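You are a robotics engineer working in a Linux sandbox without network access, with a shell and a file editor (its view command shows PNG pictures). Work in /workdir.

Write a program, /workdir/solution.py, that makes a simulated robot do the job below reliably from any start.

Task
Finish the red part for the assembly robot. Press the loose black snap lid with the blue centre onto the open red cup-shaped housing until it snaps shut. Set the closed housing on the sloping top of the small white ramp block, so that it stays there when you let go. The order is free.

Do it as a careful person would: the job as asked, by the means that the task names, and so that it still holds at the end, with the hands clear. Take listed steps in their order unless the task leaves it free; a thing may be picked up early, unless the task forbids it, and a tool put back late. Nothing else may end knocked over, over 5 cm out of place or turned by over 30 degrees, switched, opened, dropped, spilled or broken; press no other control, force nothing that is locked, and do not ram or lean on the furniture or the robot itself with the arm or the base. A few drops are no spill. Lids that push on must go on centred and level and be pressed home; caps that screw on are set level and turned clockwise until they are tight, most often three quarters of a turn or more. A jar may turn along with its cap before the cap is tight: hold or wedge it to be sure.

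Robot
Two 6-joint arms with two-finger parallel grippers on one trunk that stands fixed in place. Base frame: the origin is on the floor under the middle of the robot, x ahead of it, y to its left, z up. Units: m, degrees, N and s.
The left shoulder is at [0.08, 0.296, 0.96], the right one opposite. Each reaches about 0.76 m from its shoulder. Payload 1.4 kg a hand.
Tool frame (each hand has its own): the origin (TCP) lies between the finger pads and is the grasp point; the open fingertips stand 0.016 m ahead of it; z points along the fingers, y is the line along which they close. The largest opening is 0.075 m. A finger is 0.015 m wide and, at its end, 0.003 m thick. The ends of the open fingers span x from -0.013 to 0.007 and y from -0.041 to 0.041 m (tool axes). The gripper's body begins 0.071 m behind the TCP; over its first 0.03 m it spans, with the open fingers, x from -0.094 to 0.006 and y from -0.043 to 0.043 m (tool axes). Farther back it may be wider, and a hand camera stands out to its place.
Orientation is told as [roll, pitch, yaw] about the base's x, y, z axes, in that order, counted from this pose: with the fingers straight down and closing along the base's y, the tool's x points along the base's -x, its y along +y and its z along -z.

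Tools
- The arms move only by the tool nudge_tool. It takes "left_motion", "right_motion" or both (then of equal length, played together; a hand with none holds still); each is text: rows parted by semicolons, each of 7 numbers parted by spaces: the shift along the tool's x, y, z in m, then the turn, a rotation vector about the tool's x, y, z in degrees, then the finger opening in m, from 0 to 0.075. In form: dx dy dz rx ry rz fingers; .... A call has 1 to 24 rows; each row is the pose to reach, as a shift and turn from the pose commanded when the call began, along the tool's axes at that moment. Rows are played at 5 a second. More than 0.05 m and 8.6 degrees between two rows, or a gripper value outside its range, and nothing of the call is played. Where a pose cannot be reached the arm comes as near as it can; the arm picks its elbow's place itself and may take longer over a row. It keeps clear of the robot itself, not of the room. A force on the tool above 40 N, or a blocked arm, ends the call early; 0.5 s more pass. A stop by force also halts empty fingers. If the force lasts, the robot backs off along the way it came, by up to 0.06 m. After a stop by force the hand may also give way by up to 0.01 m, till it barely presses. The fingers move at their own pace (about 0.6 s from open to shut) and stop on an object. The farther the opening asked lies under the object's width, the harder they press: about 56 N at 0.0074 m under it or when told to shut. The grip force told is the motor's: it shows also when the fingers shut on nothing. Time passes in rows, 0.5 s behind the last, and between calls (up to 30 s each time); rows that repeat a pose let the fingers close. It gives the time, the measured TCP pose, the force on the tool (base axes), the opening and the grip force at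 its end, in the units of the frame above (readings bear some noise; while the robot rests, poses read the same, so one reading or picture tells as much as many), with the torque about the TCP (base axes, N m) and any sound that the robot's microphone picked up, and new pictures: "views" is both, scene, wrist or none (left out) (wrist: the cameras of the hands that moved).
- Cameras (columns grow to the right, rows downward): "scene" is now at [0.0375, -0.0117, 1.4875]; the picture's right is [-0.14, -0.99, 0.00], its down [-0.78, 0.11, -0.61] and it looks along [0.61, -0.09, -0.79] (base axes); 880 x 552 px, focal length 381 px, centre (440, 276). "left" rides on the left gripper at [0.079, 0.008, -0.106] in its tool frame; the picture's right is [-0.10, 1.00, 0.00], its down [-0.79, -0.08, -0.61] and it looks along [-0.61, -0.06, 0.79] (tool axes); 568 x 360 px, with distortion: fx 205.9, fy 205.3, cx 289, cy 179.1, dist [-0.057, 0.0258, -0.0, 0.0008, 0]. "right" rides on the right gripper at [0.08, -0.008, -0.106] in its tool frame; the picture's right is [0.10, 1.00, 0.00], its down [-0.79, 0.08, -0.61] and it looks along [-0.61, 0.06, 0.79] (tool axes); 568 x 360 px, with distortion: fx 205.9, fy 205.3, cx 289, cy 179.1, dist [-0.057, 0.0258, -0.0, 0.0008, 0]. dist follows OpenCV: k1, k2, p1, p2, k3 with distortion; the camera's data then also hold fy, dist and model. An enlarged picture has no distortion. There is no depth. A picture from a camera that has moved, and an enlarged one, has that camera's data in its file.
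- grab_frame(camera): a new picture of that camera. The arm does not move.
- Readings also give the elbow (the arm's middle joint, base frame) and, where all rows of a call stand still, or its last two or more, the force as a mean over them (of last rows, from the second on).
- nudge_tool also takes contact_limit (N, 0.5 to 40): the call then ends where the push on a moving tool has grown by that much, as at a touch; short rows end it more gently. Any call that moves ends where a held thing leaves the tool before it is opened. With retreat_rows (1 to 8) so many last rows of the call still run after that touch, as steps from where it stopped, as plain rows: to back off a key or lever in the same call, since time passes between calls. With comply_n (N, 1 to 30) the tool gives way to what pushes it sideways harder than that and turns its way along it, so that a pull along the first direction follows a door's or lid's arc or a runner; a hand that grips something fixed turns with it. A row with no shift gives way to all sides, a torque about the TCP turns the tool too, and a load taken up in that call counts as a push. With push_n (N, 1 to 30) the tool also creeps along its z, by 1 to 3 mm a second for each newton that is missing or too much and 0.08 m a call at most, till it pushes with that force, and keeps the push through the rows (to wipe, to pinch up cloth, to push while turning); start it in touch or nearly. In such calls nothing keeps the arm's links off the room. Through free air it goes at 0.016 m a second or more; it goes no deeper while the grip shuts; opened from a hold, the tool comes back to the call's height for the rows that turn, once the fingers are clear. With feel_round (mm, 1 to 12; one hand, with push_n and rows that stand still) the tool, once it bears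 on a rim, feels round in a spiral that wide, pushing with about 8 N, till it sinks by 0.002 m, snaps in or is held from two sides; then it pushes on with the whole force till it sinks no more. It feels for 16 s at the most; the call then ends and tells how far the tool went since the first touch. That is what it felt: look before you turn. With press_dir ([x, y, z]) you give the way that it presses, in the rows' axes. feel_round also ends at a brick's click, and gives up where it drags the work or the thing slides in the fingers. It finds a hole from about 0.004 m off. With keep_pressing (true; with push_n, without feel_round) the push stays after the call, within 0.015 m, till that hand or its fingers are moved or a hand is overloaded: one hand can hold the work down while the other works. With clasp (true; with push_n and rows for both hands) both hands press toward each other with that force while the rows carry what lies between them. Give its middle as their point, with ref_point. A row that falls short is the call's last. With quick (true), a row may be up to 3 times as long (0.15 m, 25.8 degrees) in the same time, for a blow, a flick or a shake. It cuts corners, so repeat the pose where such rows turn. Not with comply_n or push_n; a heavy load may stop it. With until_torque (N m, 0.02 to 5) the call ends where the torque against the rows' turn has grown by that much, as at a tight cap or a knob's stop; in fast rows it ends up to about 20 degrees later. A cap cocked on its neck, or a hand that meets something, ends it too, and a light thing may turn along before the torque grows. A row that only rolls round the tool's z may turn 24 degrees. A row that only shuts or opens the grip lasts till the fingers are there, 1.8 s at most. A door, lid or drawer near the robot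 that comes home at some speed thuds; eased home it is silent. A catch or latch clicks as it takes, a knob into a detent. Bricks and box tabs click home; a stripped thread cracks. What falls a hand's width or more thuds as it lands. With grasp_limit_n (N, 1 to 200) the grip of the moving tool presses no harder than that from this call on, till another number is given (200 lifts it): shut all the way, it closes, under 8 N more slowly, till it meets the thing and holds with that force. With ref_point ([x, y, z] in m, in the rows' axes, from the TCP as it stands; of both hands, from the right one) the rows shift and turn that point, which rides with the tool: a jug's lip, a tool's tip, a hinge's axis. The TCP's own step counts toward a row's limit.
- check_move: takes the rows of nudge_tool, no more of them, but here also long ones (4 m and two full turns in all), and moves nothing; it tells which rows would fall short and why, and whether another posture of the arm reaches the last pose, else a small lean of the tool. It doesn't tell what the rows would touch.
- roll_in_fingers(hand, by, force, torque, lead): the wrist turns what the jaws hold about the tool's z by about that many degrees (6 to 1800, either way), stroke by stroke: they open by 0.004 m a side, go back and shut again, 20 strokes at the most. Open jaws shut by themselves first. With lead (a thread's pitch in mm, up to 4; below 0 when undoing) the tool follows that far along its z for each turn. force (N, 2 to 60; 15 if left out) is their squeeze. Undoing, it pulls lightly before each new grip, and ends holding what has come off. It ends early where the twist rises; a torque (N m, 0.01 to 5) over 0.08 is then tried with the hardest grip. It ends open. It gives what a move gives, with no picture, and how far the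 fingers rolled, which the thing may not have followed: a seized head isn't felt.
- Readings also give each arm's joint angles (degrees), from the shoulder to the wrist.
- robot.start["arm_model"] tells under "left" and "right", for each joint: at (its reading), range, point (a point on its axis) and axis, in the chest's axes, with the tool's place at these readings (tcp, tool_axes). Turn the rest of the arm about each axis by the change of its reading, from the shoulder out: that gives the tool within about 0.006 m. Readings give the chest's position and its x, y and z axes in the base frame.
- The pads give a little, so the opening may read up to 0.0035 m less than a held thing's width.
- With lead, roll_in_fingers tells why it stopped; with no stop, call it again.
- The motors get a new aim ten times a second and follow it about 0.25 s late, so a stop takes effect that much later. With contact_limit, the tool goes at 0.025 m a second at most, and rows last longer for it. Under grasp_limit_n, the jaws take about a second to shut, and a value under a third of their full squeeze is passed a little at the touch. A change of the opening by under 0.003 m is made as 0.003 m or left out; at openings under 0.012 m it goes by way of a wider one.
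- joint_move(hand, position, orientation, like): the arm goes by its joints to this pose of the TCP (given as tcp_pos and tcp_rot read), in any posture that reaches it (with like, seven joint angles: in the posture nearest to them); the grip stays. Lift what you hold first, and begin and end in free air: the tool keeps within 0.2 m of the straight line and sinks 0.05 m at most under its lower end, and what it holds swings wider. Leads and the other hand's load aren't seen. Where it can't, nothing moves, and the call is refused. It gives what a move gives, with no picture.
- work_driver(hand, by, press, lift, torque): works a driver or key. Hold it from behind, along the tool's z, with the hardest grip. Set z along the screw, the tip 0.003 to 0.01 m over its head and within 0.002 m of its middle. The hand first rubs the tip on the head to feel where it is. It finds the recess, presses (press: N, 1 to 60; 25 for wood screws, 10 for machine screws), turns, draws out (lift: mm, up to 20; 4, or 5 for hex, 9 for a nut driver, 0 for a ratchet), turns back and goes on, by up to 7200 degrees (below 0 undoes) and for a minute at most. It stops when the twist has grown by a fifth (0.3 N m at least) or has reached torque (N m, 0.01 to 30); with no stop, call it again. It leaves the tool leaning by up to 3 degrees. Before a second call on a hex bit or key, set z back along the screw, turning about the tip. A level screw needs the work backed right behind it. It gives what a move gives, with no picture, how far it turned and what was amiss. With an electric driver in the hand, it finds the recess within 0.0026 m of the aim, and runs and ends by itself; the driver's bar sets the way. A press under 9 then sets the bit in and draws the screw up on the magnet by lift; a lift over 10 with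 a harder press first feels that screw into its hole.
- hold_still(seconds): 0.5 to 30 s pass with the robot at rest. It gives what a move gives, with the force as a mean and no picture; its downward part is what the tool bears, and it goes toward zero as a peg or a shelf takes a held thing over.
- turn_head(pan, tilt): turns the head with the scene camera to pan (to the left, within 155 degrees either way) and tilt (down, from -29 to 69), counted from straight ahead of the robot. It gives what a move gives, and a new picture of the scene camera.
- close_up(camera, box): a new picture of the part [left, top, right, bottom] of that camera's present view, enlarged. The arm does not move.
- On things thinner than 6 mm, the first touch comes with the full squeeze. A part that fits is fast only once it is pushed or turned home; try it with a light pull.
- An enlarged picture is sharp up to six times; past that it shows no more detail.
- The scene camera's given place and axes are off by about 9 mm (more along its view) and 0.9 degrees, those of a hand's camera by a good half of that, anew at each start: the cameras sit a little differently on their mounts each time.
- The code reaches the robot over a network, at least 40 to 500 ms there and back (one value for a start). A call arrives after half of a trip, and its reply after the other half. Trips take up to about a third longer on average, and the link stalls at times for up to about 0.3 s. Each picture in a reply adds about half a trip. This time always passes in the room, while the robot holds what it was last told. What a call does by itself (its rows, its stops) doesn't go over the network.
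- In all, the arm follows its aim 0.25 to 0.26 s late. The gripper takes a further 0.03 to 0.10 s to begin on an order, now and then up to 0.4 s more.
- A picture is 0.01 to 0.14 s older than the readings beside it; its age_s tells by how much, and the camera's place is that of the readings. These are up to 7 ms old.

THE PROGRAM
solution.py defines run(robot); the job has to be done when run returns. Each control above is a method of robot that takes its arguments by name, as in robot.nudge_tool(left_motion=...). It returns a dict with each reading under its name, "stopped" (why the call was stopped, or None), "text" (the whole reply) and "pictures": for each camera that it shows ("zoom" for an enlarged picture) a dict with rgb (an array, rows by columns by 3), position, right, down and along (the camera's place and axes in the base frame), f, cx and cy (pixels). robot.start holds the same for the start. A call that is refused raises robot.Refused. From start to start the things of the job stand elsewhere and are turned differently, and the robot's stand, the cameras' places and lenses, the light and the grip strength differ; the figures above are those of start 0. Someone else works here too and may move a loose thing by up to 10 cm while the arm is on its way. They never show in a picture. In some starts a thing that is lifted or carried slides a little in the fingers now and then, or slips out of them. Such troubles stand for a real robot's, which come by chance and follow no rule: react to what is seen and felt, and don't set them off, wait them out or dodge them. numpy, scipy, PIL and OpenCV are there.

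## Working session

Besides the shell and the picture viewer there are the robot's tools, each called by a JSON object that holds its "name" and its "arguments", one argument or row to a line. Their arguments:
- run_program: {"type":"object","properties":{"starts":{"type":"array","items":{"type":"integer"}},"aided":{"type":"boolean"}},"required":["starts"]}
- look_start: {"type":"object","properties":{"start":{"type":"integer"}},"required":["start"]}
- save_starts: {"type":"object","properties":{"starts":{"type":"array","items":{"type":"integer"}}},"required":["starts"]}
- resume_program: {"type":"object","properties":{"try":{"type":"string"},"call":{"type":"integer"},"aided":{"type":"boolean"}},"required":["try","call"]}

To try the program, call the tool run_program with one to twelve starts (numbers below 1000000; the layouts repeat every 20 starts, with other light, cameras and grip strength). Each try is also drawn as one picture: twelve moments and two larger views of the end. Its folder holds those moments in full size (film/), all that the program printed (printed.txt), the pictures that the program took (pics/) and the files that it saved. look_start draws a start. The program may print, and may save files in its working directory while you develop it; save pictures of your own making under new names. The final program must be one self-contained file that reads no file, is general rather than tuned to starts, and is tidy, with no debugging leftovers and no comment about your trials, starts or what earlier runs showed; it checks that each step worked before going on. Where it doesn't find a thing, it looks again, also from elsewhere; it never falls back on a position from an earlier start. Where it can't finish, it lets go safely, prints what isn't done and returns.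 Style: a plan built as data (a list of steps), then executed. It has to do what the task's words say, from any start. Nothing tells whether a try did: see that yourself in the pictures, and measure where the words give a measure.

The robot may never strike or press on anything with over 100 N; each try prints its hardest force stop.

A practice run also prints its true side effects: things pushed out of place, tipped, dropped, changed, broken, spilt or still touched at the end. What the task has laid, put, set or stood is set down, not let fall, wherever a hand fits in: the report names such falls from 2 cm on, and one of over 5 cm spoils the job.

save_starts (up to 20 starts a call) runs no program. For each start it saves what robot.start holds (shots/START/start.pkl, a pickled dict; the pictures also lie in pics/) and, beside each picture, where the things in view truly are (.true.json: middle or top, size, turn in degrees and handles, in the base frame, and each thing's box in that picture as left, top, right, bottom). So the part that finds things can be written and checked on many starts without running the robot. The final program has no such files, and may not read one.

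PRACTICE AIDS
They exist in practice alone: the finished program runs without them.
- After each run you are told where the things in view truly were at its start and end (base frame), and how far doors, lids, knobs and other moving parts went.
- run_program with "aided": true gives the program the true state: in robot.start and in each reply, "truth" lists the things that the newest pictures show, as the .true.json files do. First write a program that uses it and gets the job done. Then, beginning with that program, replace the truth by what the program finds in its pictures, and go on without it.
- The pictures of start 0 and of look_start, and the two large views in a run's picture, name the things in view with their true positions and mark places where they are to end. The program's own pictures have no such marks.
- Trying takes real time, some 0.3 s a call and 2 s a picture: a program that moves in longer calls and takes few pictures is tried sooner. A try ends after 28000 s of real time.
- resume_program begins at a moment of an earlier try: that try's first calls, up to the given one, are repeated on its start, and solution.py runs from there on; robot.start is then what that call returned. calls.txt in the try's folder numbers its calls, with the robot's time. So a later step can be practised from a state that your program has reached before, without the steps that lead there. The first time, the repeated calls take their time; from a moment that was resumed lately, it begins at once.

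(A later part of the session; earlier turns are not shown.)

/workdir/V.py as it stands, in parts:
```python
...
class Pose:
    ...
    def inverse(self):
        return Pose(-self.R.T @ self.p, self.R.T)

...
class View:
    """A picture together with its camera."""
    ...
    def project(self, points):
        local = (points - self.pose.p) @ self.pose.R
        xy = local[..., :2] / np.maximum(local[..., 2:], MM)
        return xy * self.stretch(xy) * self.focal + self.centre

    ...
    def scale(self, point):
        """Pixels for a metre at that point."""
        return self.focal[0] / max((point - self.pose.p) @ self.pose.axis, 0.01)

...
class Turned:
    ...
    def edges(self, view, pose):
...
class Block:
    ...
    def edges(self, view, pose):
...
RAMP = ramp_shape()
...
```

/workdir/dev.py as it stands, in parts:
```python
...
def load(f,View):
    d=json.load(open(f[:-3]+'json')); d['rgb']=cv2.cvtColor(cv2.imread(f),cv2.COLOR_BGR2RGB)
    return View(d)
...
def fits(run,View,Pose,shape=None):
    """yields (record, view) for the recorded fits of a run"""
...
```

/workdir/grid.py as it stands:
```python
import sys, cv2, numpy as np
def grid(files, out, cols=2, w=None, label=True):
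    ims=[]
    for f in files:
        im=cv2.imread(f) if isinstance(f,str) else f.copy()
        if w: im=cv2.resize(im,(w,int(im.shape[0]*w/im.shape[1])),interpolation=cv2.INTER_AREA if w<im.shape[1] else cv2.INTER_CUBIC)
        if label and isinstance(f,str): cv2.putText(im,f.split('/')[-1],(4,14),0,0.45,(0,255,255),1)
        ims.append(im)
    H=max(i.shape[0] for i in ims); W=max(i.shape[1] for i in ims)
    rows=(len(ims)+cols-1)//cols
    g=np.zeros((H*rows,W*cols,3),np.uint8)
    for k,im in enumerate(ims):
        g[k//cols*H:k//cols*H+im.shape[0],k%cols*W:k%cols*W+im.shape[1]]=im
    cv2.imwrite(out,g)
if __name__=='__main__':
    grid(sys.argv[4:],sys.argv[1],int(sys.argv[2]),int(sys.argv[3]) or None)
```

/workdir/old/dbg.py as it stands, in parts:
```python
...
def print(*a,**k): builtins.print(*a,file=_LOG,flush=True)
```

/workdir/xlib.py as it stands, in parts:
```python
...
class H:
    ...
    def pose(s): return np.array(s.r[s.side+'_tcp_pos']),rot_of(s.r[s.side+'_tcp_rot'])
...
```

{"name": "run_program", "arguments": {
  "starts": [100,115,117,101,111,102,108,106,112,119,109,116]
}}

```text
start 100: the program ran to its end; ended at 219 s after 175 calls; force stops 0; side effects: none; picture: runs/019_start100/film.png
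truly, at the start (base frame, m): flanged housing middle [0.514, -0.045, 0.932], turned 53.0 degrees; steep ramp block middle [0.576, 0.085, 0.938], turned 52.0 degrees; snap lid middle [0.55, -0.111, 0.925], turned 0.0 degrees; card box middle [0.695, 0.288, 0.95], turned 21.0 degrees; workpiece middle [0.715, -0.281, 0.936], turned 120.0 degrees; blue kit tray middle [0.715, -0.306, 0.926], turned 0.0 degrees
truly, at the end (base frame, m): flanged housing middle [0.582, 0.093, 0.951], turned 82.0 degrees; steep ramp block middle [0.576, 0.085, 0.938], turned 52.0 degrees; bench scale tare button middle [0.644, -0.561, 0.939], slid to -0.0 (shut 0.0, open 0.002); workpiece middle [0.549, 0.76, 0.933], turned 50.0 degrees; workpiece middle [0.523, 0.796, 0.933], turned 0.0 degrees
truly, parts that move: bench scale tare button slides from 0 (shut) to 2 (open) mm: -0 at the start, -0 to -0 on the way, -0 at the end; feed belt key slides from 0 (shut) to 3 (open) mm: -0 at the start, -0 to -0 on the way, -0 at the end
Done: the lid is snapped shut and the closed housing stands on the ramp.

start 115: the program ran to its end; ended at 323 s after 247 calls; force stops 0; side effects: none; picture: runs/019_start115/film.png
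truly, at the start (base frame, m): flanged housing middle [0.508, 0.031, 0.932], turned -104.0 degrees; steep ramp block middle [0.559, 0.201, 0.938], turned -14.0 degrees; bench scale tare button middle [0.594, -0.531, 0.939], slid to -0.0 (shut 0.0, open 0.002); card box middle [0.645, 0.438, 0.95], turned 21.0 degrees; snap lid middle [0.5, -0.081, 0.925], turned 0.0 degrees
truly, at the end (base frame, m): flanged housing middle [0.602, 0.187, 0.941], turned -90.0 degrees; steep ramp block middle [0.559, 0.201, 0.938], turned -14.0 degrees; bench scale tare button middle [0.594, -0.531, 0.939], slid to -0.0 (shut 0.0, open 0.002); card box middle [0.645, 0.438, 0.95], turned 21.0 degrees; gauge probe middle [0.655, -0.625, 1.092], slid to -0.0 (shut 0.0, open 0.05); bench scale middle [0.68, -0.476, 0.929], turned -90.0 degrees
truly, parts that move: bench scale tare button slides from 0 (shut) to 2 (open) mm: -0 at the start, -0 to -0 on the way, -0 at the end; feed belt key slides from 0 (shut) to 3 (open) mm: -0 at the start, -0 to -0 on the way, -0 at the end; place key slides from 0 (shut) to 3 (open) mm: -0 at the start, -0 to -0 on the way, -0 at the end; gauge probe slides from 0 (shut) to 50 (open) mm: -0 at the start, -0 to -0 on the way, -0 at the end
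A step failed: the closed housing has not stayed on the ramp.
A step failed: the parts are out of reach.
A step failed: the parts are out of reach.
A step failed: the parts are out of reach.
A step failed: the parts are out of reach.
A step failed: the parts are out of reach.
A step failed: the parts are out of reach.
A step failed: the parts are out of reach.
A step failed: the parts are out of reach.
A step failed: the parts are out of reach.
Not done: the closed housing is not seen to stand on the ramp.

start 117: the program ran to its end; ended at 115 s after 99 calls; force stops 0; side effects: none; picture: runs/019_start117/film.png
truly, at the start (base frame, m): flanged housing middle [0.502, -0.059, 0.932], turned 82.0 degrees; steep ramp block middle [0.52, 0.049, 0.938], turned 23.0 degrees; card box middle [0.645, 0.238, 0.95], turned 21.0 degrees; fixture board middle [0.669, 0.474, 0.923], turned 0.0 degrees; snap lid middle [0.5, -0.135, 0.925], turned 0.0 degrees
truly, at the end (base frame, m): flanged housing middle [0.531, 0.048, 0.951], turned 88.0 degrees; steep ramp block middle [0.52, 0.049, 0.938], turned 23.0 degrees; workpiece middle [0.499, 0.71, 0.933], turned 50.0 degrees; workpiece middle [0.473, 0.746, 0.933], turned 0.0 degrees; bench scale tare button middle [0.594, -0.585, 0.939], slid to -0.0 (shut 0.0, open 0.002); small plastic case middle [0.407, 0.568, 0.662], turned 0.0 degrees; fixture board middle [0.669, 0.474, 0.923], turned 0.0 degrees; blue kit tray middle [0.665, -0.33, 0.926], turned 0.0 degrees
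truly, parts that move: bench scale tare button slides from 0 (shut) to 2 (open) mm: -0 at the start, -0 to -0 on the way, -0 at the end
Done: the lid is snapped shut and the closed housing stands on the ramp.

start 101: the program ran to its end; ended at 181 s after 200 calls; force stops 0; side effects: none; picture: runs/019_start101/film.png
truly, at the start (base frame, m): flanged housing middle [0.479, 0.077, 0.932], turned 113.0 degrees; steep ramp block middle [0.48, 0.168, 0.938], turned -149.0 degrees; card box middle [0.645, 0.288, 0.95], turned 21.0 degrees; fixture board middle [0.669, 0.524, 0.923], turned 0.0 degrees; snap lid middle [0.5, -0.087, 0.925], turned 0.0 degrees
truly, at the end (base frame, m): flanged housing middle [0.47, 0.166, 0.951], turned 126.0 degrees; steep ramp block middle [0.48, 0.168, 0.938], turned -149.0 degrees; snap lid middle [0.465, 0.163, 0.964], turned 45.0 degrees; bench scale tare button middle [0.594, -0.537, 0.939], slid to -0.0 (shut 0.0, open 0.002); workpiece middle [0.499, 0.76, 0.933], turned 50.0 degrees; small plastic case middle [0.407, 0.618, 0.662], turned 0.0 degrees; fixture board middle [0.669, 0.524, 0.923], turned 0.0 degrees; card box middle [0.645, 0.288, 0.95], turned 21.0 degrees; bench scale middle [0.68, -0.482, 0.929], turned -90.0 degrees
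truly, parts that move: bench scale tare button slides from 0 (shut) to 2 (open) mm: -0 at the start, -0 to -0 on the way, -0 at the end; feed belt key slides from 0 (shut) to 3 (open) mm: -0 at the start, -0 to -0 on the way, -0 at the end
Done: the lid is snapped shut and the closed housing stands on the ramp.

start 111: the program ran to its end; ended at 214 s after 213 calls; force stops 0; side effects: none; picture: runs/019_start111/film.png
truly, at the start (base frame, m): flanged housing middle [0.476, 0.08, 0.932], turned 39.0 degrees; steep ramp block middle [0.515, 0.195, 0.938], turned 92.0 degrees; card box middle [0.645, 0.238, 0.95], turned 21.0 degrees; bench scale tare button middle [0.594, -0.579, 0.939], slid to -0.0 (shut 0.0, open 0.002); fixture board middle [0.669, 0.474, 0.923], turned 0.0 degrees; snap lid middle [0.5, -0.129, 0.925], turned 0.0 degrees
truly, at the end (base frame, m): flanged housing middle [0.519, 0.205, 0.951], turned 42.0 degrees; steep ramp block middle [0.515, 0.195, 0.938], turned 92.0 degrees; workpiece middle [0.499, 0.71, 0.933], turned 50.0 degrees; workpiece middle [0.473, 0.746, 0.933], turned 0.0 degrees; bench scale tare button middle [0.594, -0.579, 0.939], slid to -0.0 (shut 0.0, open 0.002); snap lid middle [0.518, 0.21, 0.964], turned 45.0 degrees; small plastic case middle [0.407, 0.568, 0.662], turned 0.0 degrees; fixture board middle [0.669, 0.474, 0.923], turned 0.0 degrees; blue kit tray middle [0.665, -0.324, 0.926], turned 0.0 degrees; bench scale middle [0.68, -0.524, 0.929], turned -90.0 degrees
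truly, parts that move: bench scale tare button slides from 0 (shut) to 2 (open) mm: -0 at the start, -0 to -0 on the way, -0 at the end
Done: the lid is snapped shut and the closed housing stands on the ramp.

start 102: the program ran to its end; ended at 345 s after 276 calls; force stops 0; side effects: none; picture: runs/019_start102/film.png
truly, at the start (base frame, m): flanged housing middle [0.555, 0.004, 0.932], turned -167.0 degrees; steep ramp block middle [0.478, 0.235, 0.938], turned -104.0 degrees; card box middle [0.645, 0.338, 0.95], turned 21.0 degrees; snap lid middle [0.5, -0.064, 0.925], turned 0.0 degrees
truly, at the end (base frame, m): flanged housing middle [0.469, 0.227, 0.951], turned -135.0 degrees; steep ramp block middle [0.478, 0.235, 0.938], turned -104.0 degrees; snap lid middle [0.467, 0.222, 0.964], turned 36.0 degrees; bench scale tare button middle [0.594, -0.514, 0.939], slid to -0.0 (shut 0.0, open 0.002); card box middle [0.645, 0.338, 0.95], turned 21.0 degrees; workpiece middle [0.499, 0.81, 0.933], turned 50.0 degrees; bench scale middle [0.68, -0.459, 0.929], turned -90.0 degrees; fixture board middle [0.669, 0.574, 0.923], turned 0.0 degrees
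truly, parts that move: bench scale tare button slides from 0 (shut) to 2 (open) mm: -0 at the start, -0 to -0 on the way, -0 at the end; feed belt key slides from 0 (shut) to 3 (open) mm: -0 at the start, -0 to -0 on the way, -0 at the end
Done: the lid is snapped shut and the closed housing stands on the ramp.

start 108: the program ran to its end; ended at 119 s after 129 calls; force stops 0; side effects: none; picture: runs/019_start108/film.png
truly, at the start (base frame, m): flanged housing middle [0.531, -0.01, 0.932], turned -26.0 degrees; steep ramp block middle [0.452, 0.053, 0.938], turned -6.0 degrees; card box middle [0.645, 0.338, 0.95], turned 21.0 degrees; snap lid middle [0.5, -0.183, 0.925], turned 0.0 degrees; bench scale tare button middle [0.594, -0.633, 0.939], slid to -0.0 (shut 0.0, open 0.002); blue kit tray middle [0.665, -0.378, 0.926], turned 0.0 degrees
truly, at the end (base frame, m): flanged housing middle [0.462, 0.048, 0.951], turned -10.0 degrees; steep ramp block middle [0.453, 0.053, 0.938], turned -5.0 degrees; bench scale tare button middle [0.594, -0.633, 0.939], slid to -0.0 (shut 0.0, open 0.002); card box middle [0.645, 0.338, 0.95], turned 21.0 degrees; workpiece middle [0.499, 0.81, 0.933], turned 50.0 degrees; blue kit tray middle [0.665, -0.378, 0.926], turned 0.0 degrees; workpiece middle [0.665, -0.353, 0.936], turned 120.0 degrees; fixture board middle [0.669, 0.574, 0.923], turned 0.0 degrees; small plastic case middle [0.407, 0.668, 0.662], turned 0.0 degrees
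truly, parts that move: bench scale tare button slides from 0 (shut) to 2 (open) mm: -0 at the start, -0 to -0 on the way, -0 at the end; feed belt key slides from 0 (shut) to 3 (open) mm: -0 at the start, -0 to -0 on the way, -0 at the end; place key slides from 0 (shut) to 3 (open) mm: -0 at the start, -0 to -0 on the way, -0 at the end
Done: the lid is snapped shut and the closed housing stands on the ramp.

start 106: the program ran to its end; ended at 277 s after 314 calls; force stops 0; side effects: none; picture: runs/019_start106/film.png
truly, at the start (base frame, m): flanged housing middle [0.487, 0.049, 0.932], turned 87.0 degrees; steep ramp block middle [0.47, 0.128, 0.938], turned -97.0 degrees; snap lid middle [0.55, -0.082, 0.925], turned 0.0 degrees; card box middle [0.695, 0.288, 0.95], turned 21.0 degrees; blue kit tray middle [0.715, -0.277, 0.926], turned 0.0 degrees; workpiece middle [0.715, -0.252, 0.936], turned 120.0 degrees
truly, at the end (base frame, m): flanged housing middle [0.466, 0.119, 0.951], turned 91.0 degrees; steep ramp block middle [0.47, 0.128, 0.938], turned -97.0 degrees; bench scale tare button middle [0.644, -0.532, 0.939], slid to -0.0 (shut 0.0, open 0.002); snap lid middle [0.465, 0.113, 0.964], turned 33.0 degrees; workpiece middle [0.549, 0.76, 0.933], turned 50.0 degrees; workpiece middle [0.523, 0.796, 0.933], turned 0.0 degrees
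truly, parts that move: bench scale tare button slides from 0 (shut) to 2 (open) mm: -0 at the start, -0 to -0 on the way, -0 at the end
Done: the lid is snapped shut and the closed housing stands on the ramp.

start 112: the program ran to its end; ended at 154 s after 131 calls; force stops 0; side effects: none; picture: runs/019_start112/film.png
truly, at the start (base frame, m): flanged housing middle [0.539, 0.066, 0.932], turned -66.0 degrees; steep ramp block middle [0.429, 0.203, 0.938], turned -93.0 degrees; card box middle [0.645, 0.288, 0.95], turned 21.0 degrees; fixture board middle [0.669, 0.524, 0.923], turned 0.0 degrees
truly, at the end (base frame, m): flanged housing middle [0.426, 0.194, 0.951], turned -53.0 degrees; steep ramp block middle [0.429, 0.203, 0.938], turned -93.0 degrees; snap lid middle [0.426, 0.188, 0.964], turned 43.0 degrees; bench scale tare button middle [0.594, -0.553, 0.939], slid to -0.0 (shut 0.0, open 0.002); workpiece middle [0.499, 0.76, 0.933], turned 50.0 degrees; small plastic case middle [0.407, 0.618, 0.662], turned 0.0 degrees; fixture board middle [0.669, 0.524, 0.923], turned 0.0 degrees; card box middle [0.645, 0.288, 0.95], turned 21.0 degrees; bench scale middle [0.68, -0.498, 0.929], turned -90.0 degrees
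truly, parts that move: bench scale tare button slides from 0 (shut) to 2 (open) mm: -0 at the start, -0 to -0 on the way, -0 at the end
Done: the lid is snapped shut and the closed housing stands on the ramp.

start 119: the program ran to its end; ended at 150 s after 133 calls; force stops 0; side effects: none; picture: runs/019_start119/film.png
truly, at the start (base frame, m): flanged housing middle [0.456, -0.086, 0.932], turned -138.0 degrees; steep ramp block middle [0.495, 0.101, 0.938], turned -64.0 degrees; card box middle [0.645, 0.338, 0.95], turned 21.0 degrees; snap lid middle [0.5, -0.187, 0.925], turned 0.0 degrees; bench scale tare button middle [0.594, -0.637, 0.939], slid to -0.0 (shut 0.0, open 0.002)
truly, at the end (base frame, m): flanged housing middle [0.498, 0.091, 0.951], turned -117.0 degrees; steep ramp block middle [0.495, 0.101, 0.938], turned -64.0 degrees; bench scale tare button middle [0.594, -0.637, 0.939], slid to -0.0 (shut 0.0, open 0.002); card box middle [0.645, 0.338, 0.95], turned 21.0 degrees; workpiece middle [0.499, 0.81, 0.933], turned 50.0 degrees; blue kit tray middle [0.665, -0.382, 0.926], turned 0.0 degrees; fixture board middle [0.669, 0.574, 0.923], turned 0.0 degrees; workpiece middle [0.665, -0.357, 0.936], turned 120.0 degrees; small plastic case middle [0.407, 0.668, 0.662], turned 0.0 degrees
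truly, parts that move: bench scale tare button slides from 0 (shut) to 2 (open) mm: -0 at the start, -0 to -0 on the way, -0 at the end; feed belt key slides from 0 (shut) to 3 (open) mm: -0 at the start, -0 to -0 on the way, -0 at the end; place key slides from 0 (shut) to 3 (open) mm: -0 at the start, -0 to -0 on the way, -0 at the end
Done: the lid is snapped shut and the closed housing stands on the ramp.

start 109: the program ran to its end; ended at 231 s after 204 calls; force stops 0; side effects: none; picture: runs/019_start109/film.png
truly, at the start (base frame, m): flanged housing middle [0.497, -0.052, 0.932], turned 106.0 degrees; steep ramp block middle [0.485, 0.156, 0.938], turned 56.0 degrees; card box middle [0.645, 0.338, 0.95], turned 21.0 degrees; bench scale tare button middle [0.594, -0.575, 0.939], slid to -0.0 (shut 0.0, open 0.002); snap lid middle [0.5, -0.125, 0.925], turned 0.0 degrees
truly, at the end (base frame, m): flanged housing middle [0.494, 0.162, 0.951], turned 124.0 degrees; steep ramp block middle [0.485, 0.156, 0.938], turned 56.0 degrees; bench scale tare button middle [0.594, -0.575, 0.939], slid to -0.0 (shut 0.0, open 0.002); snap lid middle [0.497, 0.166, 0.964], turned 28.0 degrees; card box middle [0.645, 0.338, 0.95], turned 21.0 degrees; fixture board middle [0.669, 0.574, 0.923], turned 0.0 degrees
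truly, parts that move: bench scale tare button slides from 0 (shut) to 2 (open) mm: -0 at the start, -0 to -0 on the way, -0 at the end; feed belt key slides from 0 (shut) to 3 (open) mm: -0 at the start, -0 to -0 on the way, -0 at the end
A step failed: the housing is not where it was.
Done: the lid is snapped shut and the closed housing stands on the ramp.

start 116: the program ran to its end; ended at 76 s after 75 calls; force stops 0; side effects: none; picture: runs/019_start116/film.png
truly, at the start (base frame, m): flanged housing middle [0.498, 0.092, 0.932], turned -173.0 degrees; steep ramp block middle [0.492, 0.36, 0.938], turned -34.0 degrees; snap lid middle [0.5, 0.025, 0.925], turned 0.0 degrees; card box middle [0.645, 0.388, 0.95], turned 21.0 degrees; bench scale tare button middle [0.594, -0.425, 0.939], slid to -0.0 (shut 0.0, open 0.002)
truly, at the end (base frame, m): flanged housing middle [0.5, 0.354, 0.951], turned -140.0 degrees; steep ramp block middle [0.492, 0.36, 0.938], turned -34.0 degrees; snap lid middle [0.504, 0.351, 0.964], turned 40.0 degrees; bench scale tare button middle [0.594, -0.425, 0.939], slid to -0.0 (shut 0.0, open 0.002); card box middle [0.645, 0.388, 0.95], turned 21.0 degrees
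truly, parts that move: bench scale tare button slides from 0 (shut) to 2 (open) mm: -0 at the start, -0 to -0 on the way, -0 at the end
Done: the lid is snapped shut and the closed housing stands on the ramp.
```

```bash
cd /workdir; awk '/STEP set_on_ramp/{f=1} f' runs/019_start115/log.txt | cut -c1-190 | head -50; for s in 100 115 117 101 111 102 108 106 112 119 109 116; do echo $s $(grep -E '^(PUSH|AIM ramp|ONRAMP)' runs/019_start$s/log.txt | sed 's/PUSH//; s/False/F/; s/True/T/; s/AIM ramp//' | tr '\n' ' '); done
```

```text
STEP set_on_ramp left closed housing ramp
AIM ramp lean 8.0
   l t178.4 at [377.4   9.3 961.4] q [ 41.9  10.7 102.5  28.9  88.4  -0.2] lag [ 0.1  -1.    0.29 -0.13  0.1   0.  ] F [-0.1, 0.0, -2.3] w 0.0386 50.4 
      miss r,t,z [1.6 0.3 3.1]
   pic 83 closed housing [0.3828 0.0069 0.9344] lean [0.3 0.1] share 0.76
   l t182.8 at [565.9 210.7 993.7] q [10.1 43.6 42.7 66.4 90.3  0.3] lag [-0.16 -0.21  1.45 -1.11  0.31  0.28] F [-4.0, -0.2, -2.4] w 0.0386 50.0 
      miss r,t,z [ 0.2 -0.5  1.1]
   pic 84 closed housing [0.5671 0.2131 0.9662] lean [ 3.1 10. ] share 0.68
   pic 85 ramp [0.5643 0.207  0.9164] lean [0.7 0.2] share 0.79
AIM ramp lean 8.0
   l t185.7 at [564.9 200.  982.7] q [11.3 42.4 47.3 62.7 90.5  0.3] lag [ 0.17 -0.3  -0.87  0.67  0.26  0.  ] F [10.2, -0.4, 3.5] w 0.0386 49.9 
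      miss r,t,z [-0.4 -0.4 -2.9]
   pic 86 closed housing [0.5666 0.2021 0.9551] lean [2.6 9.5] share 0.78
   pic 87 ramp [0.5633 0.2045 0.9152] lean [ 0.1 -0.5] share 0.81
SIGHT ramp rtz [ 1.96  1.45 15.87] ang 3.7 tip in part [-1.3 -1.4 11.5] g 42.7 skew [-0.2 -4.8  0.2]
   l t187.6 at [563.5 198.9 975.1] q [11.6 50.1 34.2 72.7 91.   0.3] lag [ 0.2  -0.39  1.35 -1.19  0.25  0.  ] F [1.0, 0.0, 0.1] w 0.0386 49.9 
      miss r,t,z [-1.   0.3 -1.7]
   pic 88 closed housing [0.5627 0.2015 0.9475] lean [ 3.9 14.6] share 0.65
   pic 89 ramp [0.5585 0.205  0.9114] lean [0.1 1.3] share 0.8
SIGHT ramp rtz [ 1.91  0.37 12.31] ang 0.2 tip in part [-1.2 -1.5 11.4] g 42.9 skew [-0.4 -6.1  0.2]
   l t190.3 at [567.4 198.5 968.8] q [11.6 50.7 34.7 71.5 91.   0.3] lag [ 0.    1.51 -0.5   1.2   0.    0.  ] F [0.4, 0.8, 2.0] w 0.0386 49.9 
   pic 90 closed housing [0.5673 0.2012 0.9412] lean [ 3.9 13. ] share 0.74
   pic 91 ramp [0.5659 0.2043 0.9183] lean [-0.3 -1.5] share 0.84
SIGHT ramp rtz [ 0.56  0.32 -1.11] ang 1.1 tip in part [-1.3 -1.5 11.5] g 42.8 skew [-0.4 -4.6  0.3]
   l t192.6 at [568.2 198.5 969. ] q [11.6 50.7 34.5 71.5 90.9  0.3] lag [0.  0.  0.2 0.  0.1 0. ] F [-1.4, 0.8, -0.4] w 0.0386 49.7 
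   l t194.2 at [568.3 198.4 969.1] q [11.5 50.6 34.7 71.3 90.7  0.3] lag [0.1 0.1 0.  0.2 0.3 0. ] F [2.18, -0.43, 0.27] w 0.0556 0.0 
   l t196.2 at [ 550.2  202.1 1011.2] q [11.5 46.2 32.9 76.2 90.8  0.3] lag [ 0.24  0.66 -1.93  1.63 -0.1   0.  ] F [11.8, -3.1, 4.2] w 0.0556 0.1 
      miss r,t,z [0.3 0.8 6.8]
   l t197.6 at [ 548.7  201.1 1005. ] q [11.7 47.3 32.1 77.3 90.8  0.3] lag [ 0.1   1.33 -2.08  1.22  0.    0.  ] F [6.3, -1.1, 3.6] w 0.0556 0.1 
      miss r,t,z [-1.  -0.5  0.6]
   pic 92 closed housing [0.6035 0.1917 0.9278] lean [ 6.1 24.5] share 0.91
ONRAMP [44.  -0.   8.8]
TROUBLE the closed housing has not stayed on the ramp
   l t201.5 at [ 241.7  451.8 1030.5] q [-40.4   0.6  92.   84.9  89.1  -0.4] lag [ 0.05  0.03 -1.66  0.52  0.33  0.05] F [-0.4, -3.1, -5.1] w 0.0746 0.1 
      miss r,t,z [-9.9 -0.4 -5.5]
   l t202.5 at [ 252.9  461.4 1036.5] q [-40.3   2.   88.9  84.2  89.4   0. ] lag [0.31 0.29 0.16 0.11 0.51 0.35] F [-4.0, -2.0, -3.2] w 0.0746 0.0 
      miss r,t,z [ 4.9 -0.2  0.5]
   pic 93 ramp [0.5607 0.2055 0.9232] lean [ 0.2 -0. ] share 0.71
   pic 94 ramp [ 0.6333 -0.2414  0.9096] lean [0.1 1.7] share 0.31
   pic 95 closed housing [0.6109 0.1903 0.9308] lean [-0.2  1. ] share 0.28
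   pic 96 closed housing [0.6528 0.208  0.8901] lean [3.7 1.2] share 0.34
   pic 97 closed housing [0.5981 0.1923 0.9317] lean [ 6.  24.2] share 0.98
TROUBLE the parts are out of reach
   pic 98 ramp [0.5653 0.207  0.9178] lean [-0.4  0.2] share 0.76
   pic 99 ramp [ 0.6691 -0.2838  0.9419] lean [ 0.1 -1.3] share 0.35
   pic 100 closed housing [0.6509 0.206  0.8903] lean [0.5 0.9] share 0.3
   pic 101 closed housing [0.6515 0.2075 0.8915] lean [3.9 1.1] share 0.35
   pic 102 closed housing [0.5982 0.1923 0.9317] lean [ 5.9 24.2] share 0.98
TROUBLE the parts are out of reach
   pic 103 ramp [0.5649 0.2068 0.9182] lean [-0.4  0.2] share 0.75
100 26.0 F 26.0 F 26.0 F 26.0 F 16.0 T lean 14.9 lean 11.2 ONRAMP [6.1 5.5 0.4]
115 26.0 F 26.0 F 26.0 F 16.0 T lean 8.0 lean 8.0 ONRAMP [44. -0. 8.8]
117 18.0 T lean 11.5 lean 11.4 ONRAMP [6.4 1. 1.1]
101 26.0 F 26.0 F 26.0 F 26.0 F 26.0 F 26.0 F 14.0 T lean 0.0 lean 0.0 ONRAMP [ 5.3 -0.7 0.3]
111 26.0 F 26.0 F 26.0 F 26.0 F 26.0 F 26.0 F 18.0 T lean 0.0 lean 0.0 ONRAMP [ 6.5 -1.5 0.6]
102 26.0 F 26.0 F 26.0 F 26.0 F 24.0 F 26.0 F 24.0 F 26.0 F 26.0 F 16.0 T lean 0.0 lean 0.0 ONRAMP [ 6.2 -4.5 0.9]
108 18.0 T lean 11.8 lean 11.9 ONRAMP [ 6.1 1.4 -1.8]
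106 24.0 F 24.0 F 24.0 F 24.0 F 24.0 F 24.0 F 26.0 F 26.0 F 24.0 F 24.0 F 24.0 F 22.0 T lean 0.0 lean 0.0 ONRAMP [ 4.7 -0.9 0. ]
112 26.0 F 16.0 T lean 0.0 lean 0.0 ONRAMP [ 4. 1.1 -0. ]
119 26.0 F 26.0 F 18.0 T lean 3.9 lean 7.8 ONRAMP [4.2 0.4 0.4]
109 22.0 F 22.0 F 22.0 F 22.0 F 22.0 F 16.0 T lean 0.0 lean 0.0 ONRAMP [ 5.3 -0.1 -0.2]
116 14.0 T lean 0.0 lean 0.0 ONRAMP [4.1 1.2 0.8]
```

```bash
cd /workdir; python3 grid.py view/a.png 3 560 runs/019_start115/dbg_0{87,88,89,90,91,92}.jpg; for d in runs/019_start106 runs/019_start102; do echo == $d; grep -E '^(SIGHT housing|UNDER 20|PUSH|AFTER|TROUBLE)' $d/log.txt | sed -E 's/housing rtz//; s/skew.*//; s/tip in part.*g/g/' | cut -c1-70 | grep -B2 -A1 -E '^PUSH' | grep -v -- '--' | uniq; done
```

```text
== runs/019_start106
SIGHT  [0.5  0.92 3.3 ] ang 0.3 g 27.2 
UNDER 20.0  [0.99 0.69 2.91] ang 1.0 g 26.4 
PUSH 24.0 False
SIGHT  [0.05 0.42 3.24] ang 0.7 g 26.3 
UNDER 20.0  [0.36 0.43 2.98] ang 1.0 g 26.1 
PUSH 24.0 False
SIGHT  [-0.16  0.09  2.98] ang 0.5 g 26.1 
UNDER 20.0  [0.21 0.12 2.77] ang 1.0 g 26.2 
PUSH 24.0 False
SIGHT  [-0.01  0.12  2.99] ang 0.6 g 26.5 
UNDER 20.0  [-0.03  0.16  2.94] ang 0.9 g 26.6 
PUSH 24.0 False
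SIGHT  [-0.2   0.04  2.94] ang 0.5 g 26.7 
SIGHT  [-0.15  0.88  3.37] ang 0.3 g 26.7 
UNDER 20.0  [0.71 0.4  2.76] ang 0.9 g 26.3 
PUSH 24.0 False
SIGHT  [-0.25  0.19  3.04] ang 0.5 g 26.2 
UNDER 20.0  [-0.11  0.23  2.87] ang 0.9 g 26.2 
PUSH 24.0 False
SIGHT  [-1.57 -0.29  3.13] ang 0.4 g 26.5 
SIGHT  [-0.05 -0.16  2.97] ang 0.8 g 26.5 
UNDER 20.0  [ 0.33 -0.23  2.54] ang 1.5 g 26.4 
PUSH 26.0 False
SIGHT  [ 0.01 -0.2   2.71] ang 1.6 g 26.6 
UNDER 20.0  [ 0.21 -0.24  2.49] ang 2.0 g 26.5 
PUSH 26.0 False
SIGHT  [0.7 0.2 3.6] ang 1.7 g 26.7 
UNDER 20.0  [1.14 0.25 3.05] ang 0.6 g 26.1 
PUSH 24.0 False
SIGHT  [0.82 0.16 3.11] ang 0.7 g 25.8 
UNDER 20.0  [0.88 0.19 2.99] ang 1.1 g 25.6 
PUSH 24.0 False
SIGHT  [0.67 0.13 3.06] ang 1.0 g 25.6 
SIGHT  [0.52 0.22 3.45] ang 0.9 g 25.6 
UNDER 20.0  [0.58 0.21 3.13] ang 0.6 g 25.0 
PUSH 24.0 False
SIGHT  [-0.08 -0.08  2.91] ang 0.2 g 24.5 
UNDER 20.0  [-0.21 -0.1   2.77] ang 0.5 g 25.3 
PUSH 22.0 True
AFTER  [ 0.35 -0.03 -0.16] ang 1.0 g 24.9 
== runs/019_start102
SIGHT  [-0.04  1.24  3.2 ] ang 0.5 g 28.3 
UNDER 20.0  [0.6  0.51 2.72] ang 1.1 g 27.6 
PUSH 26.0 False
SIGHT  [0.12 0.33 2.73] ang 0.6 g 27.6 
UNDER 20.0  [0.16 0.35 2.65] ang 0.8 g 28.0 
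PUSH 26.0 False
SIGHT  [0.26 0.31 2.65] ang 0.7 g 28.5 
UNDER 20.0  [0.28 0.29 2.53] ang 1.0 g 28.6 
PUSH 26.0 False
SIGHT  [0.37 0.18 2.48] ang 1.2 g 29.0 
SIGHT  [0.54 0.65 3.18] ang 0.6 g 29.1 
UNDER 20.0  [0.56 0.58 2.8 ] ang 1.0 g 28.5 
PUSH 26.0 False
SIGHT  [0.6  0.43 2.76] ang 0.9 g 28.5 
UNDER 20.0  [0.41 0.41 2.8 ] ang 1.2 g 28.6 
PUSH 24.0 False
SIGHT  [0.18 0.31 2.66] ang 0.6 g 28.6 
UNDER 20.0  [0.28 0.31 2.59] ang 0.9 g 28.8 
PUSH 26.0 False
SIGHT  [0.18 0.27 2.61] ang 0.8 g 29.1 
UNDER 20.0  [0.3  0.28 2.53] ang 0.8 g 29.2 
PUSH 24.0 False
SIGHT  [0.35 0.21 2.56] ang 1.2 g 29.5 
SIGHT  [ 0.11 -0.32  3.04] ang 0.9 g 29.6 
UNDER 20.0  [ 0.56 -0.33  2.53] ang 1.1 g 29.2 
PUSH 26.0 False
SIGHT  [ 0.51 -0.27  2.61] ang 1.2 g 29.4 
UNDER 20.0  [ 0.4  -0.29  2.51] ang 1.6 g 29.1 
PUSH 26.0 False
SIGHT  [0.42 0.07 1.36] ang 1.3 g 29.2 
PUSH 16.0 True
AFTER  [ 0.6   0.03 -0.36] ang 0.9 g 29.0 
```

View /workdir/view/a.png

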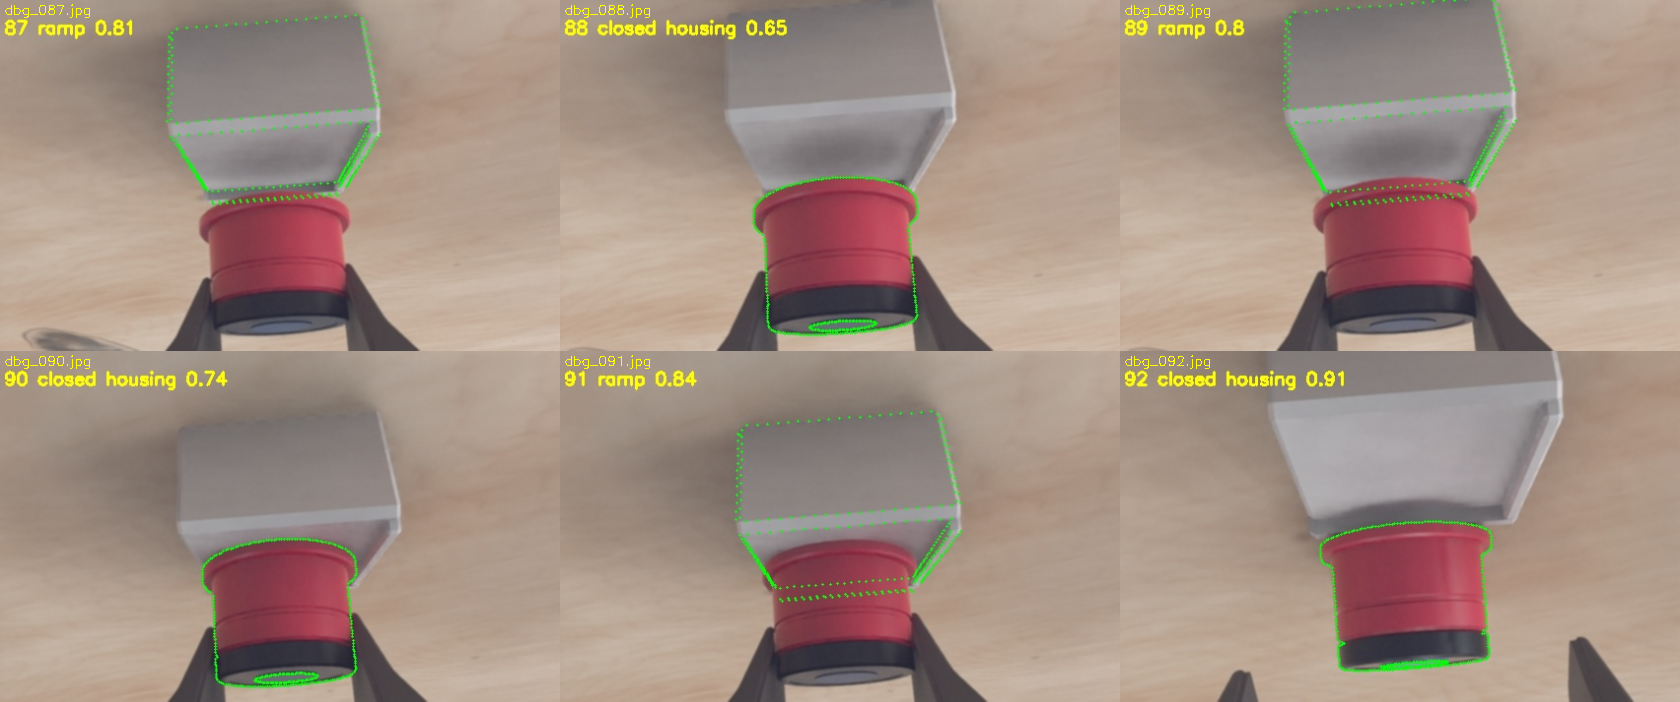

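```bash
cd /workdir; cat > t6.py <<'EOF'
from V import *
import dev,glob,pickle,os
out=[]
for run in sorted(glob.glob('runs/01[789]_start*')):
    if not os.path.exists(run+'/fits.pkl'): continue
    for r,v in dev.fits(run,View,Pose,['ramp']):
        c=r['pose'].inverse()@v.pose.p
        if np.linalg.norm(c)<0.3 and r['share']>0.5:
            out.append((run,r,v))
    if out and out[-1][0]==run:
        c=out[-1][1]['pose'].inverse()@out[-1][2].pose.p
        print(run,sum(o[0]==run for o in out),'az',round(np.degrees(np.arctan2(c[1],c[0]))),'el',round(np.degrees(np.arcsin(c[2]/np.linalg.norm(c)))),round(np.linalg.norm(c),3))
data=[dict(run=run,n=r['n'],rgb=np.clip(v.rgb+0.5,0,255).astype(np.uint8),focal=v.focal,centre=v.centre,cam=(v.pose.p,v.pose.R),guess=(r['guess'].p,r['guess'].R),pose=(r['pose'].p,r['pose'].R),covers=r['covers'],share=r['share'],radius=r['radius']) for run,r,v in out]
pickle.dump(data,open('ramp_views.pkl','wb'))
print(len(data))
EOF
OMP_NUM_THREADS=1 python3 t6.py
```

```text
runs/018_start0 8 az 94 el 34 0.147
runs/018_start14 4 az 138 el 62 0.158
runs/018_start16 10 az -123 el 57 0.178
runs/018_start2 7 az -73 el 38 0.155
runs/018_start3 8 az 131 el 56 0.149
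runs/018_start5 8 az -43 el 24 0.155
runs/018_start9 7 az 88 el 43 0.16
runs/019_start100 4 az 84 el 33 0.166
runs/019_start101 4 az -46 el 31 0.16
runs/019_start102 8 az -72 el 39 0.156
runs/019_start106 5 az -91 el 47 0.154
runs/019_start108 4 az 146 el 51 0.157
runs/019_start109 4 az 85 el 44 0.159
runs/019_start111 7 az 56 el 33 0.149
runs/019_start112 5 az -87 el 45 0.164
runs/019_start115 4 az -178 el 43 0.158
runs/019_start116 4 az -125 el 56 0.157
runs/019_start117 11 az 112 el 37 0.159
runs/019_start119 13 az -135 el 47 0.167
125
```

```bash
cd /workdir; cat > rv.py <<'EOF'
from V import *
import pickle
def views():
    out=[]
    for d in pickle.load(open('ramp_views.pkl','rb')):
        v=View.__new__(View); v.rgb=d['rgb'].astype(np.float32); v.pose=Pose(*d['cam']); v.focal=d['focal']; v.centre=d['centre']; v.radial=np.zeros(2); v.size=np.array(v.rgb.shape[1::-1])
        d['guess']=Pose(*d['guess']); d['pose']=Pose(*d['pose']); out.append((d,v))
    return out
def crop(d,v,up=2.6,size=(640,520),shape=None,pose=None):
    pose=pose or d['pose']
    c=v.project(pose@np.array([0,0,0.018])); up=up*2300/v.scale(pose.p)
    M=np.array([[up,0,size[0]/2-up*c[0]],[0,up,size[1]/2-up*c[1]]])
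    im=cv2.warpAffine(v.rgb,M,size,flags=cv2.INTER_CUBIC)
    lo,hi=np.percentile(im[im.sum(2)>0].mean(1),(15,99.5)); im=np.clip((im-lo*0.8)/(hi-lo*0.8)*255,0,255).astype(np.uint8)[...,::-1].copy()
    if shape:
        for f,pts,n in shape.edges(v,pose):
            for u,w in v.project(pose@pts)@M[:,:2].T+M[:,2]: cv2.circle(im,(int(round(u)),int(round(w))),1,(0,255,0) if f=='pale' else (255,0,255),-1)
    cv2.putText(im,f"{d['run'][5:]} {d['n']}",(4,20),0,0.6,(0,255,255),2)
    return im
def sheet(ims,cols,name='view/a.png'):
    while len(ims)%cols: ims.append(ims[0]*0)
    cv2.imwrite(name,np.vstack([np.hstack(ims[i:i+cols]) for i in range(0,len(ims),cols)]))
EOF
python3 - <<'EOF'
from rv import *
V=views(); first={}
for d,v in V: first.setdefault(d['run'][5:],[]).append((d,v))
sheet([crop(*first[k][1],up=3.2) for k in ['019_start115','019_start101','019_start106','019_start111','019_start109','019_start119']],3)
EOF
```

```text
(no output)
```

View /workdir/view/a.png

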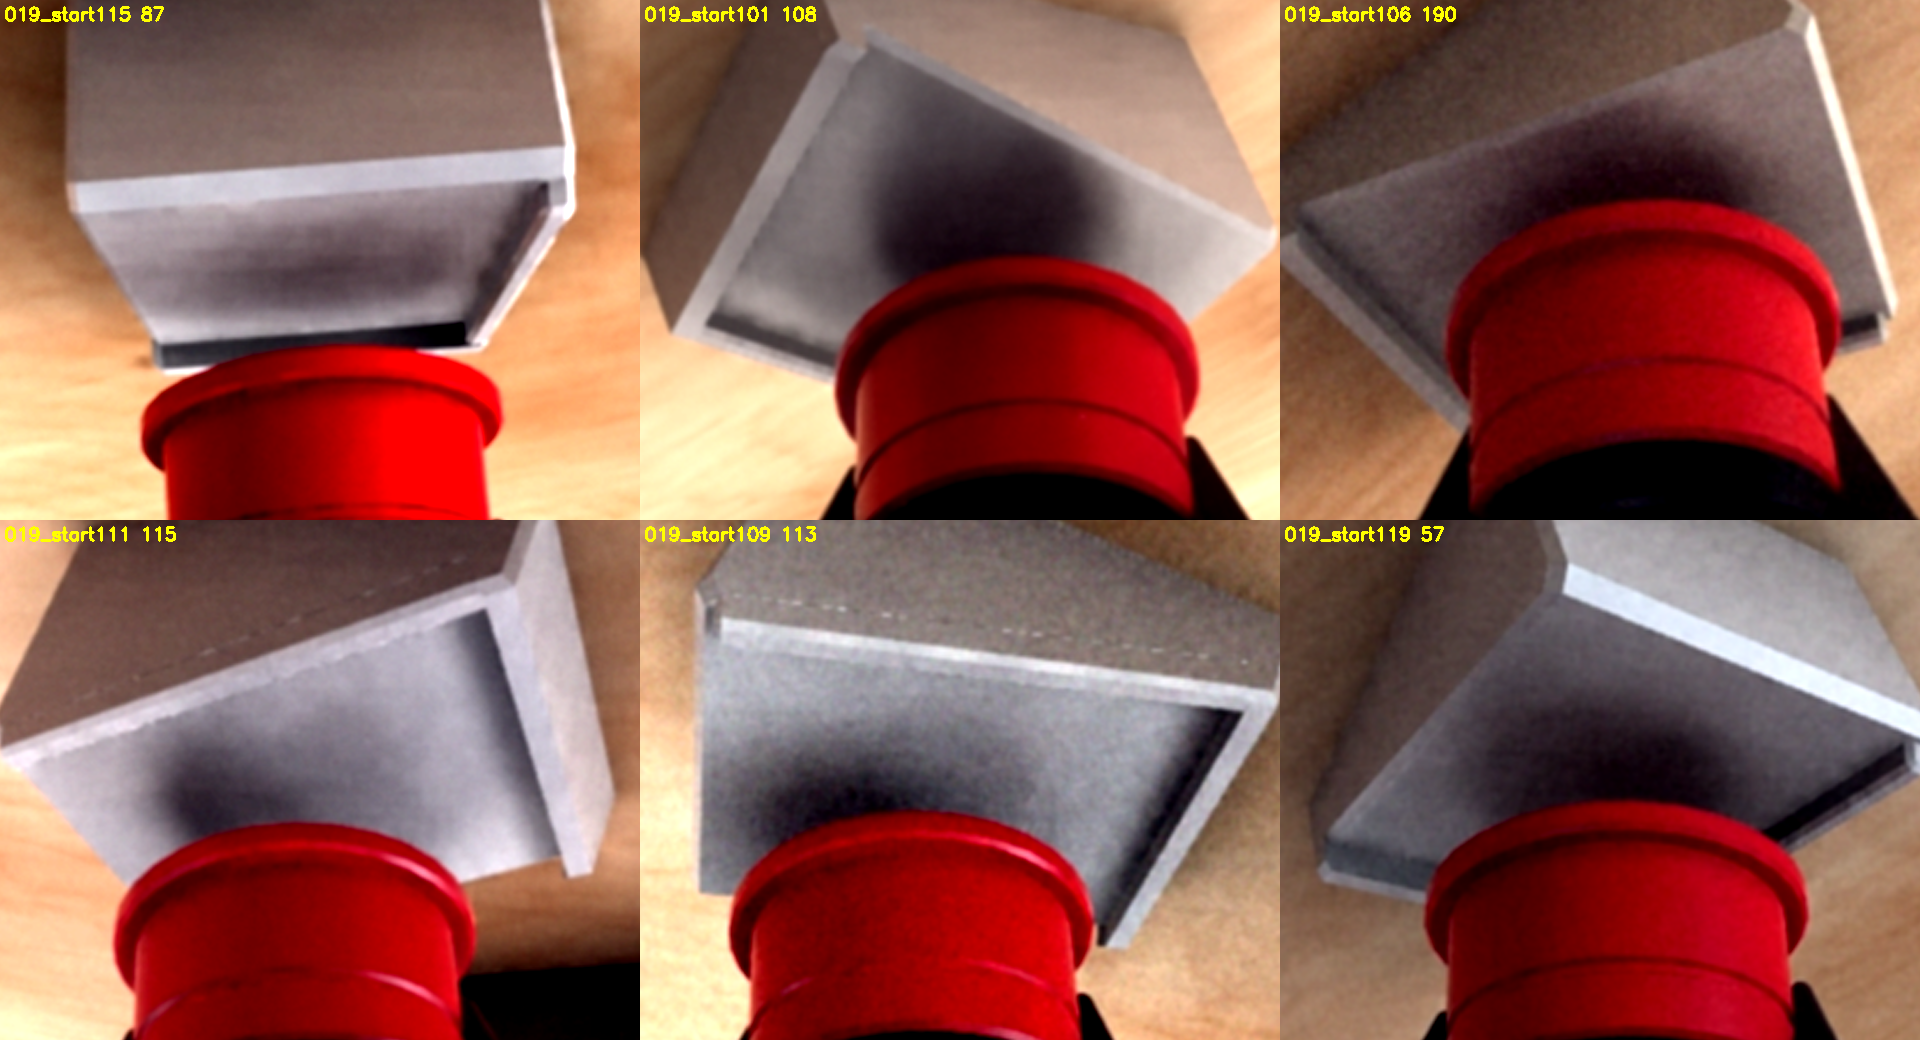

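```bash
cd /workdir; python3 - <<'EOF'
from rv import *
V=views(); first={}
for d,v in V: first.setdefault(d['run'][5:],[]).append((d,v))
sheet([crop(*first[k][0],up=2.6,shape=RAMP) for k in ['019_start115','019_start101','019_start106','019_start111','019_start109','019_start119']],3)
EOF
```

```text
(no output)
```

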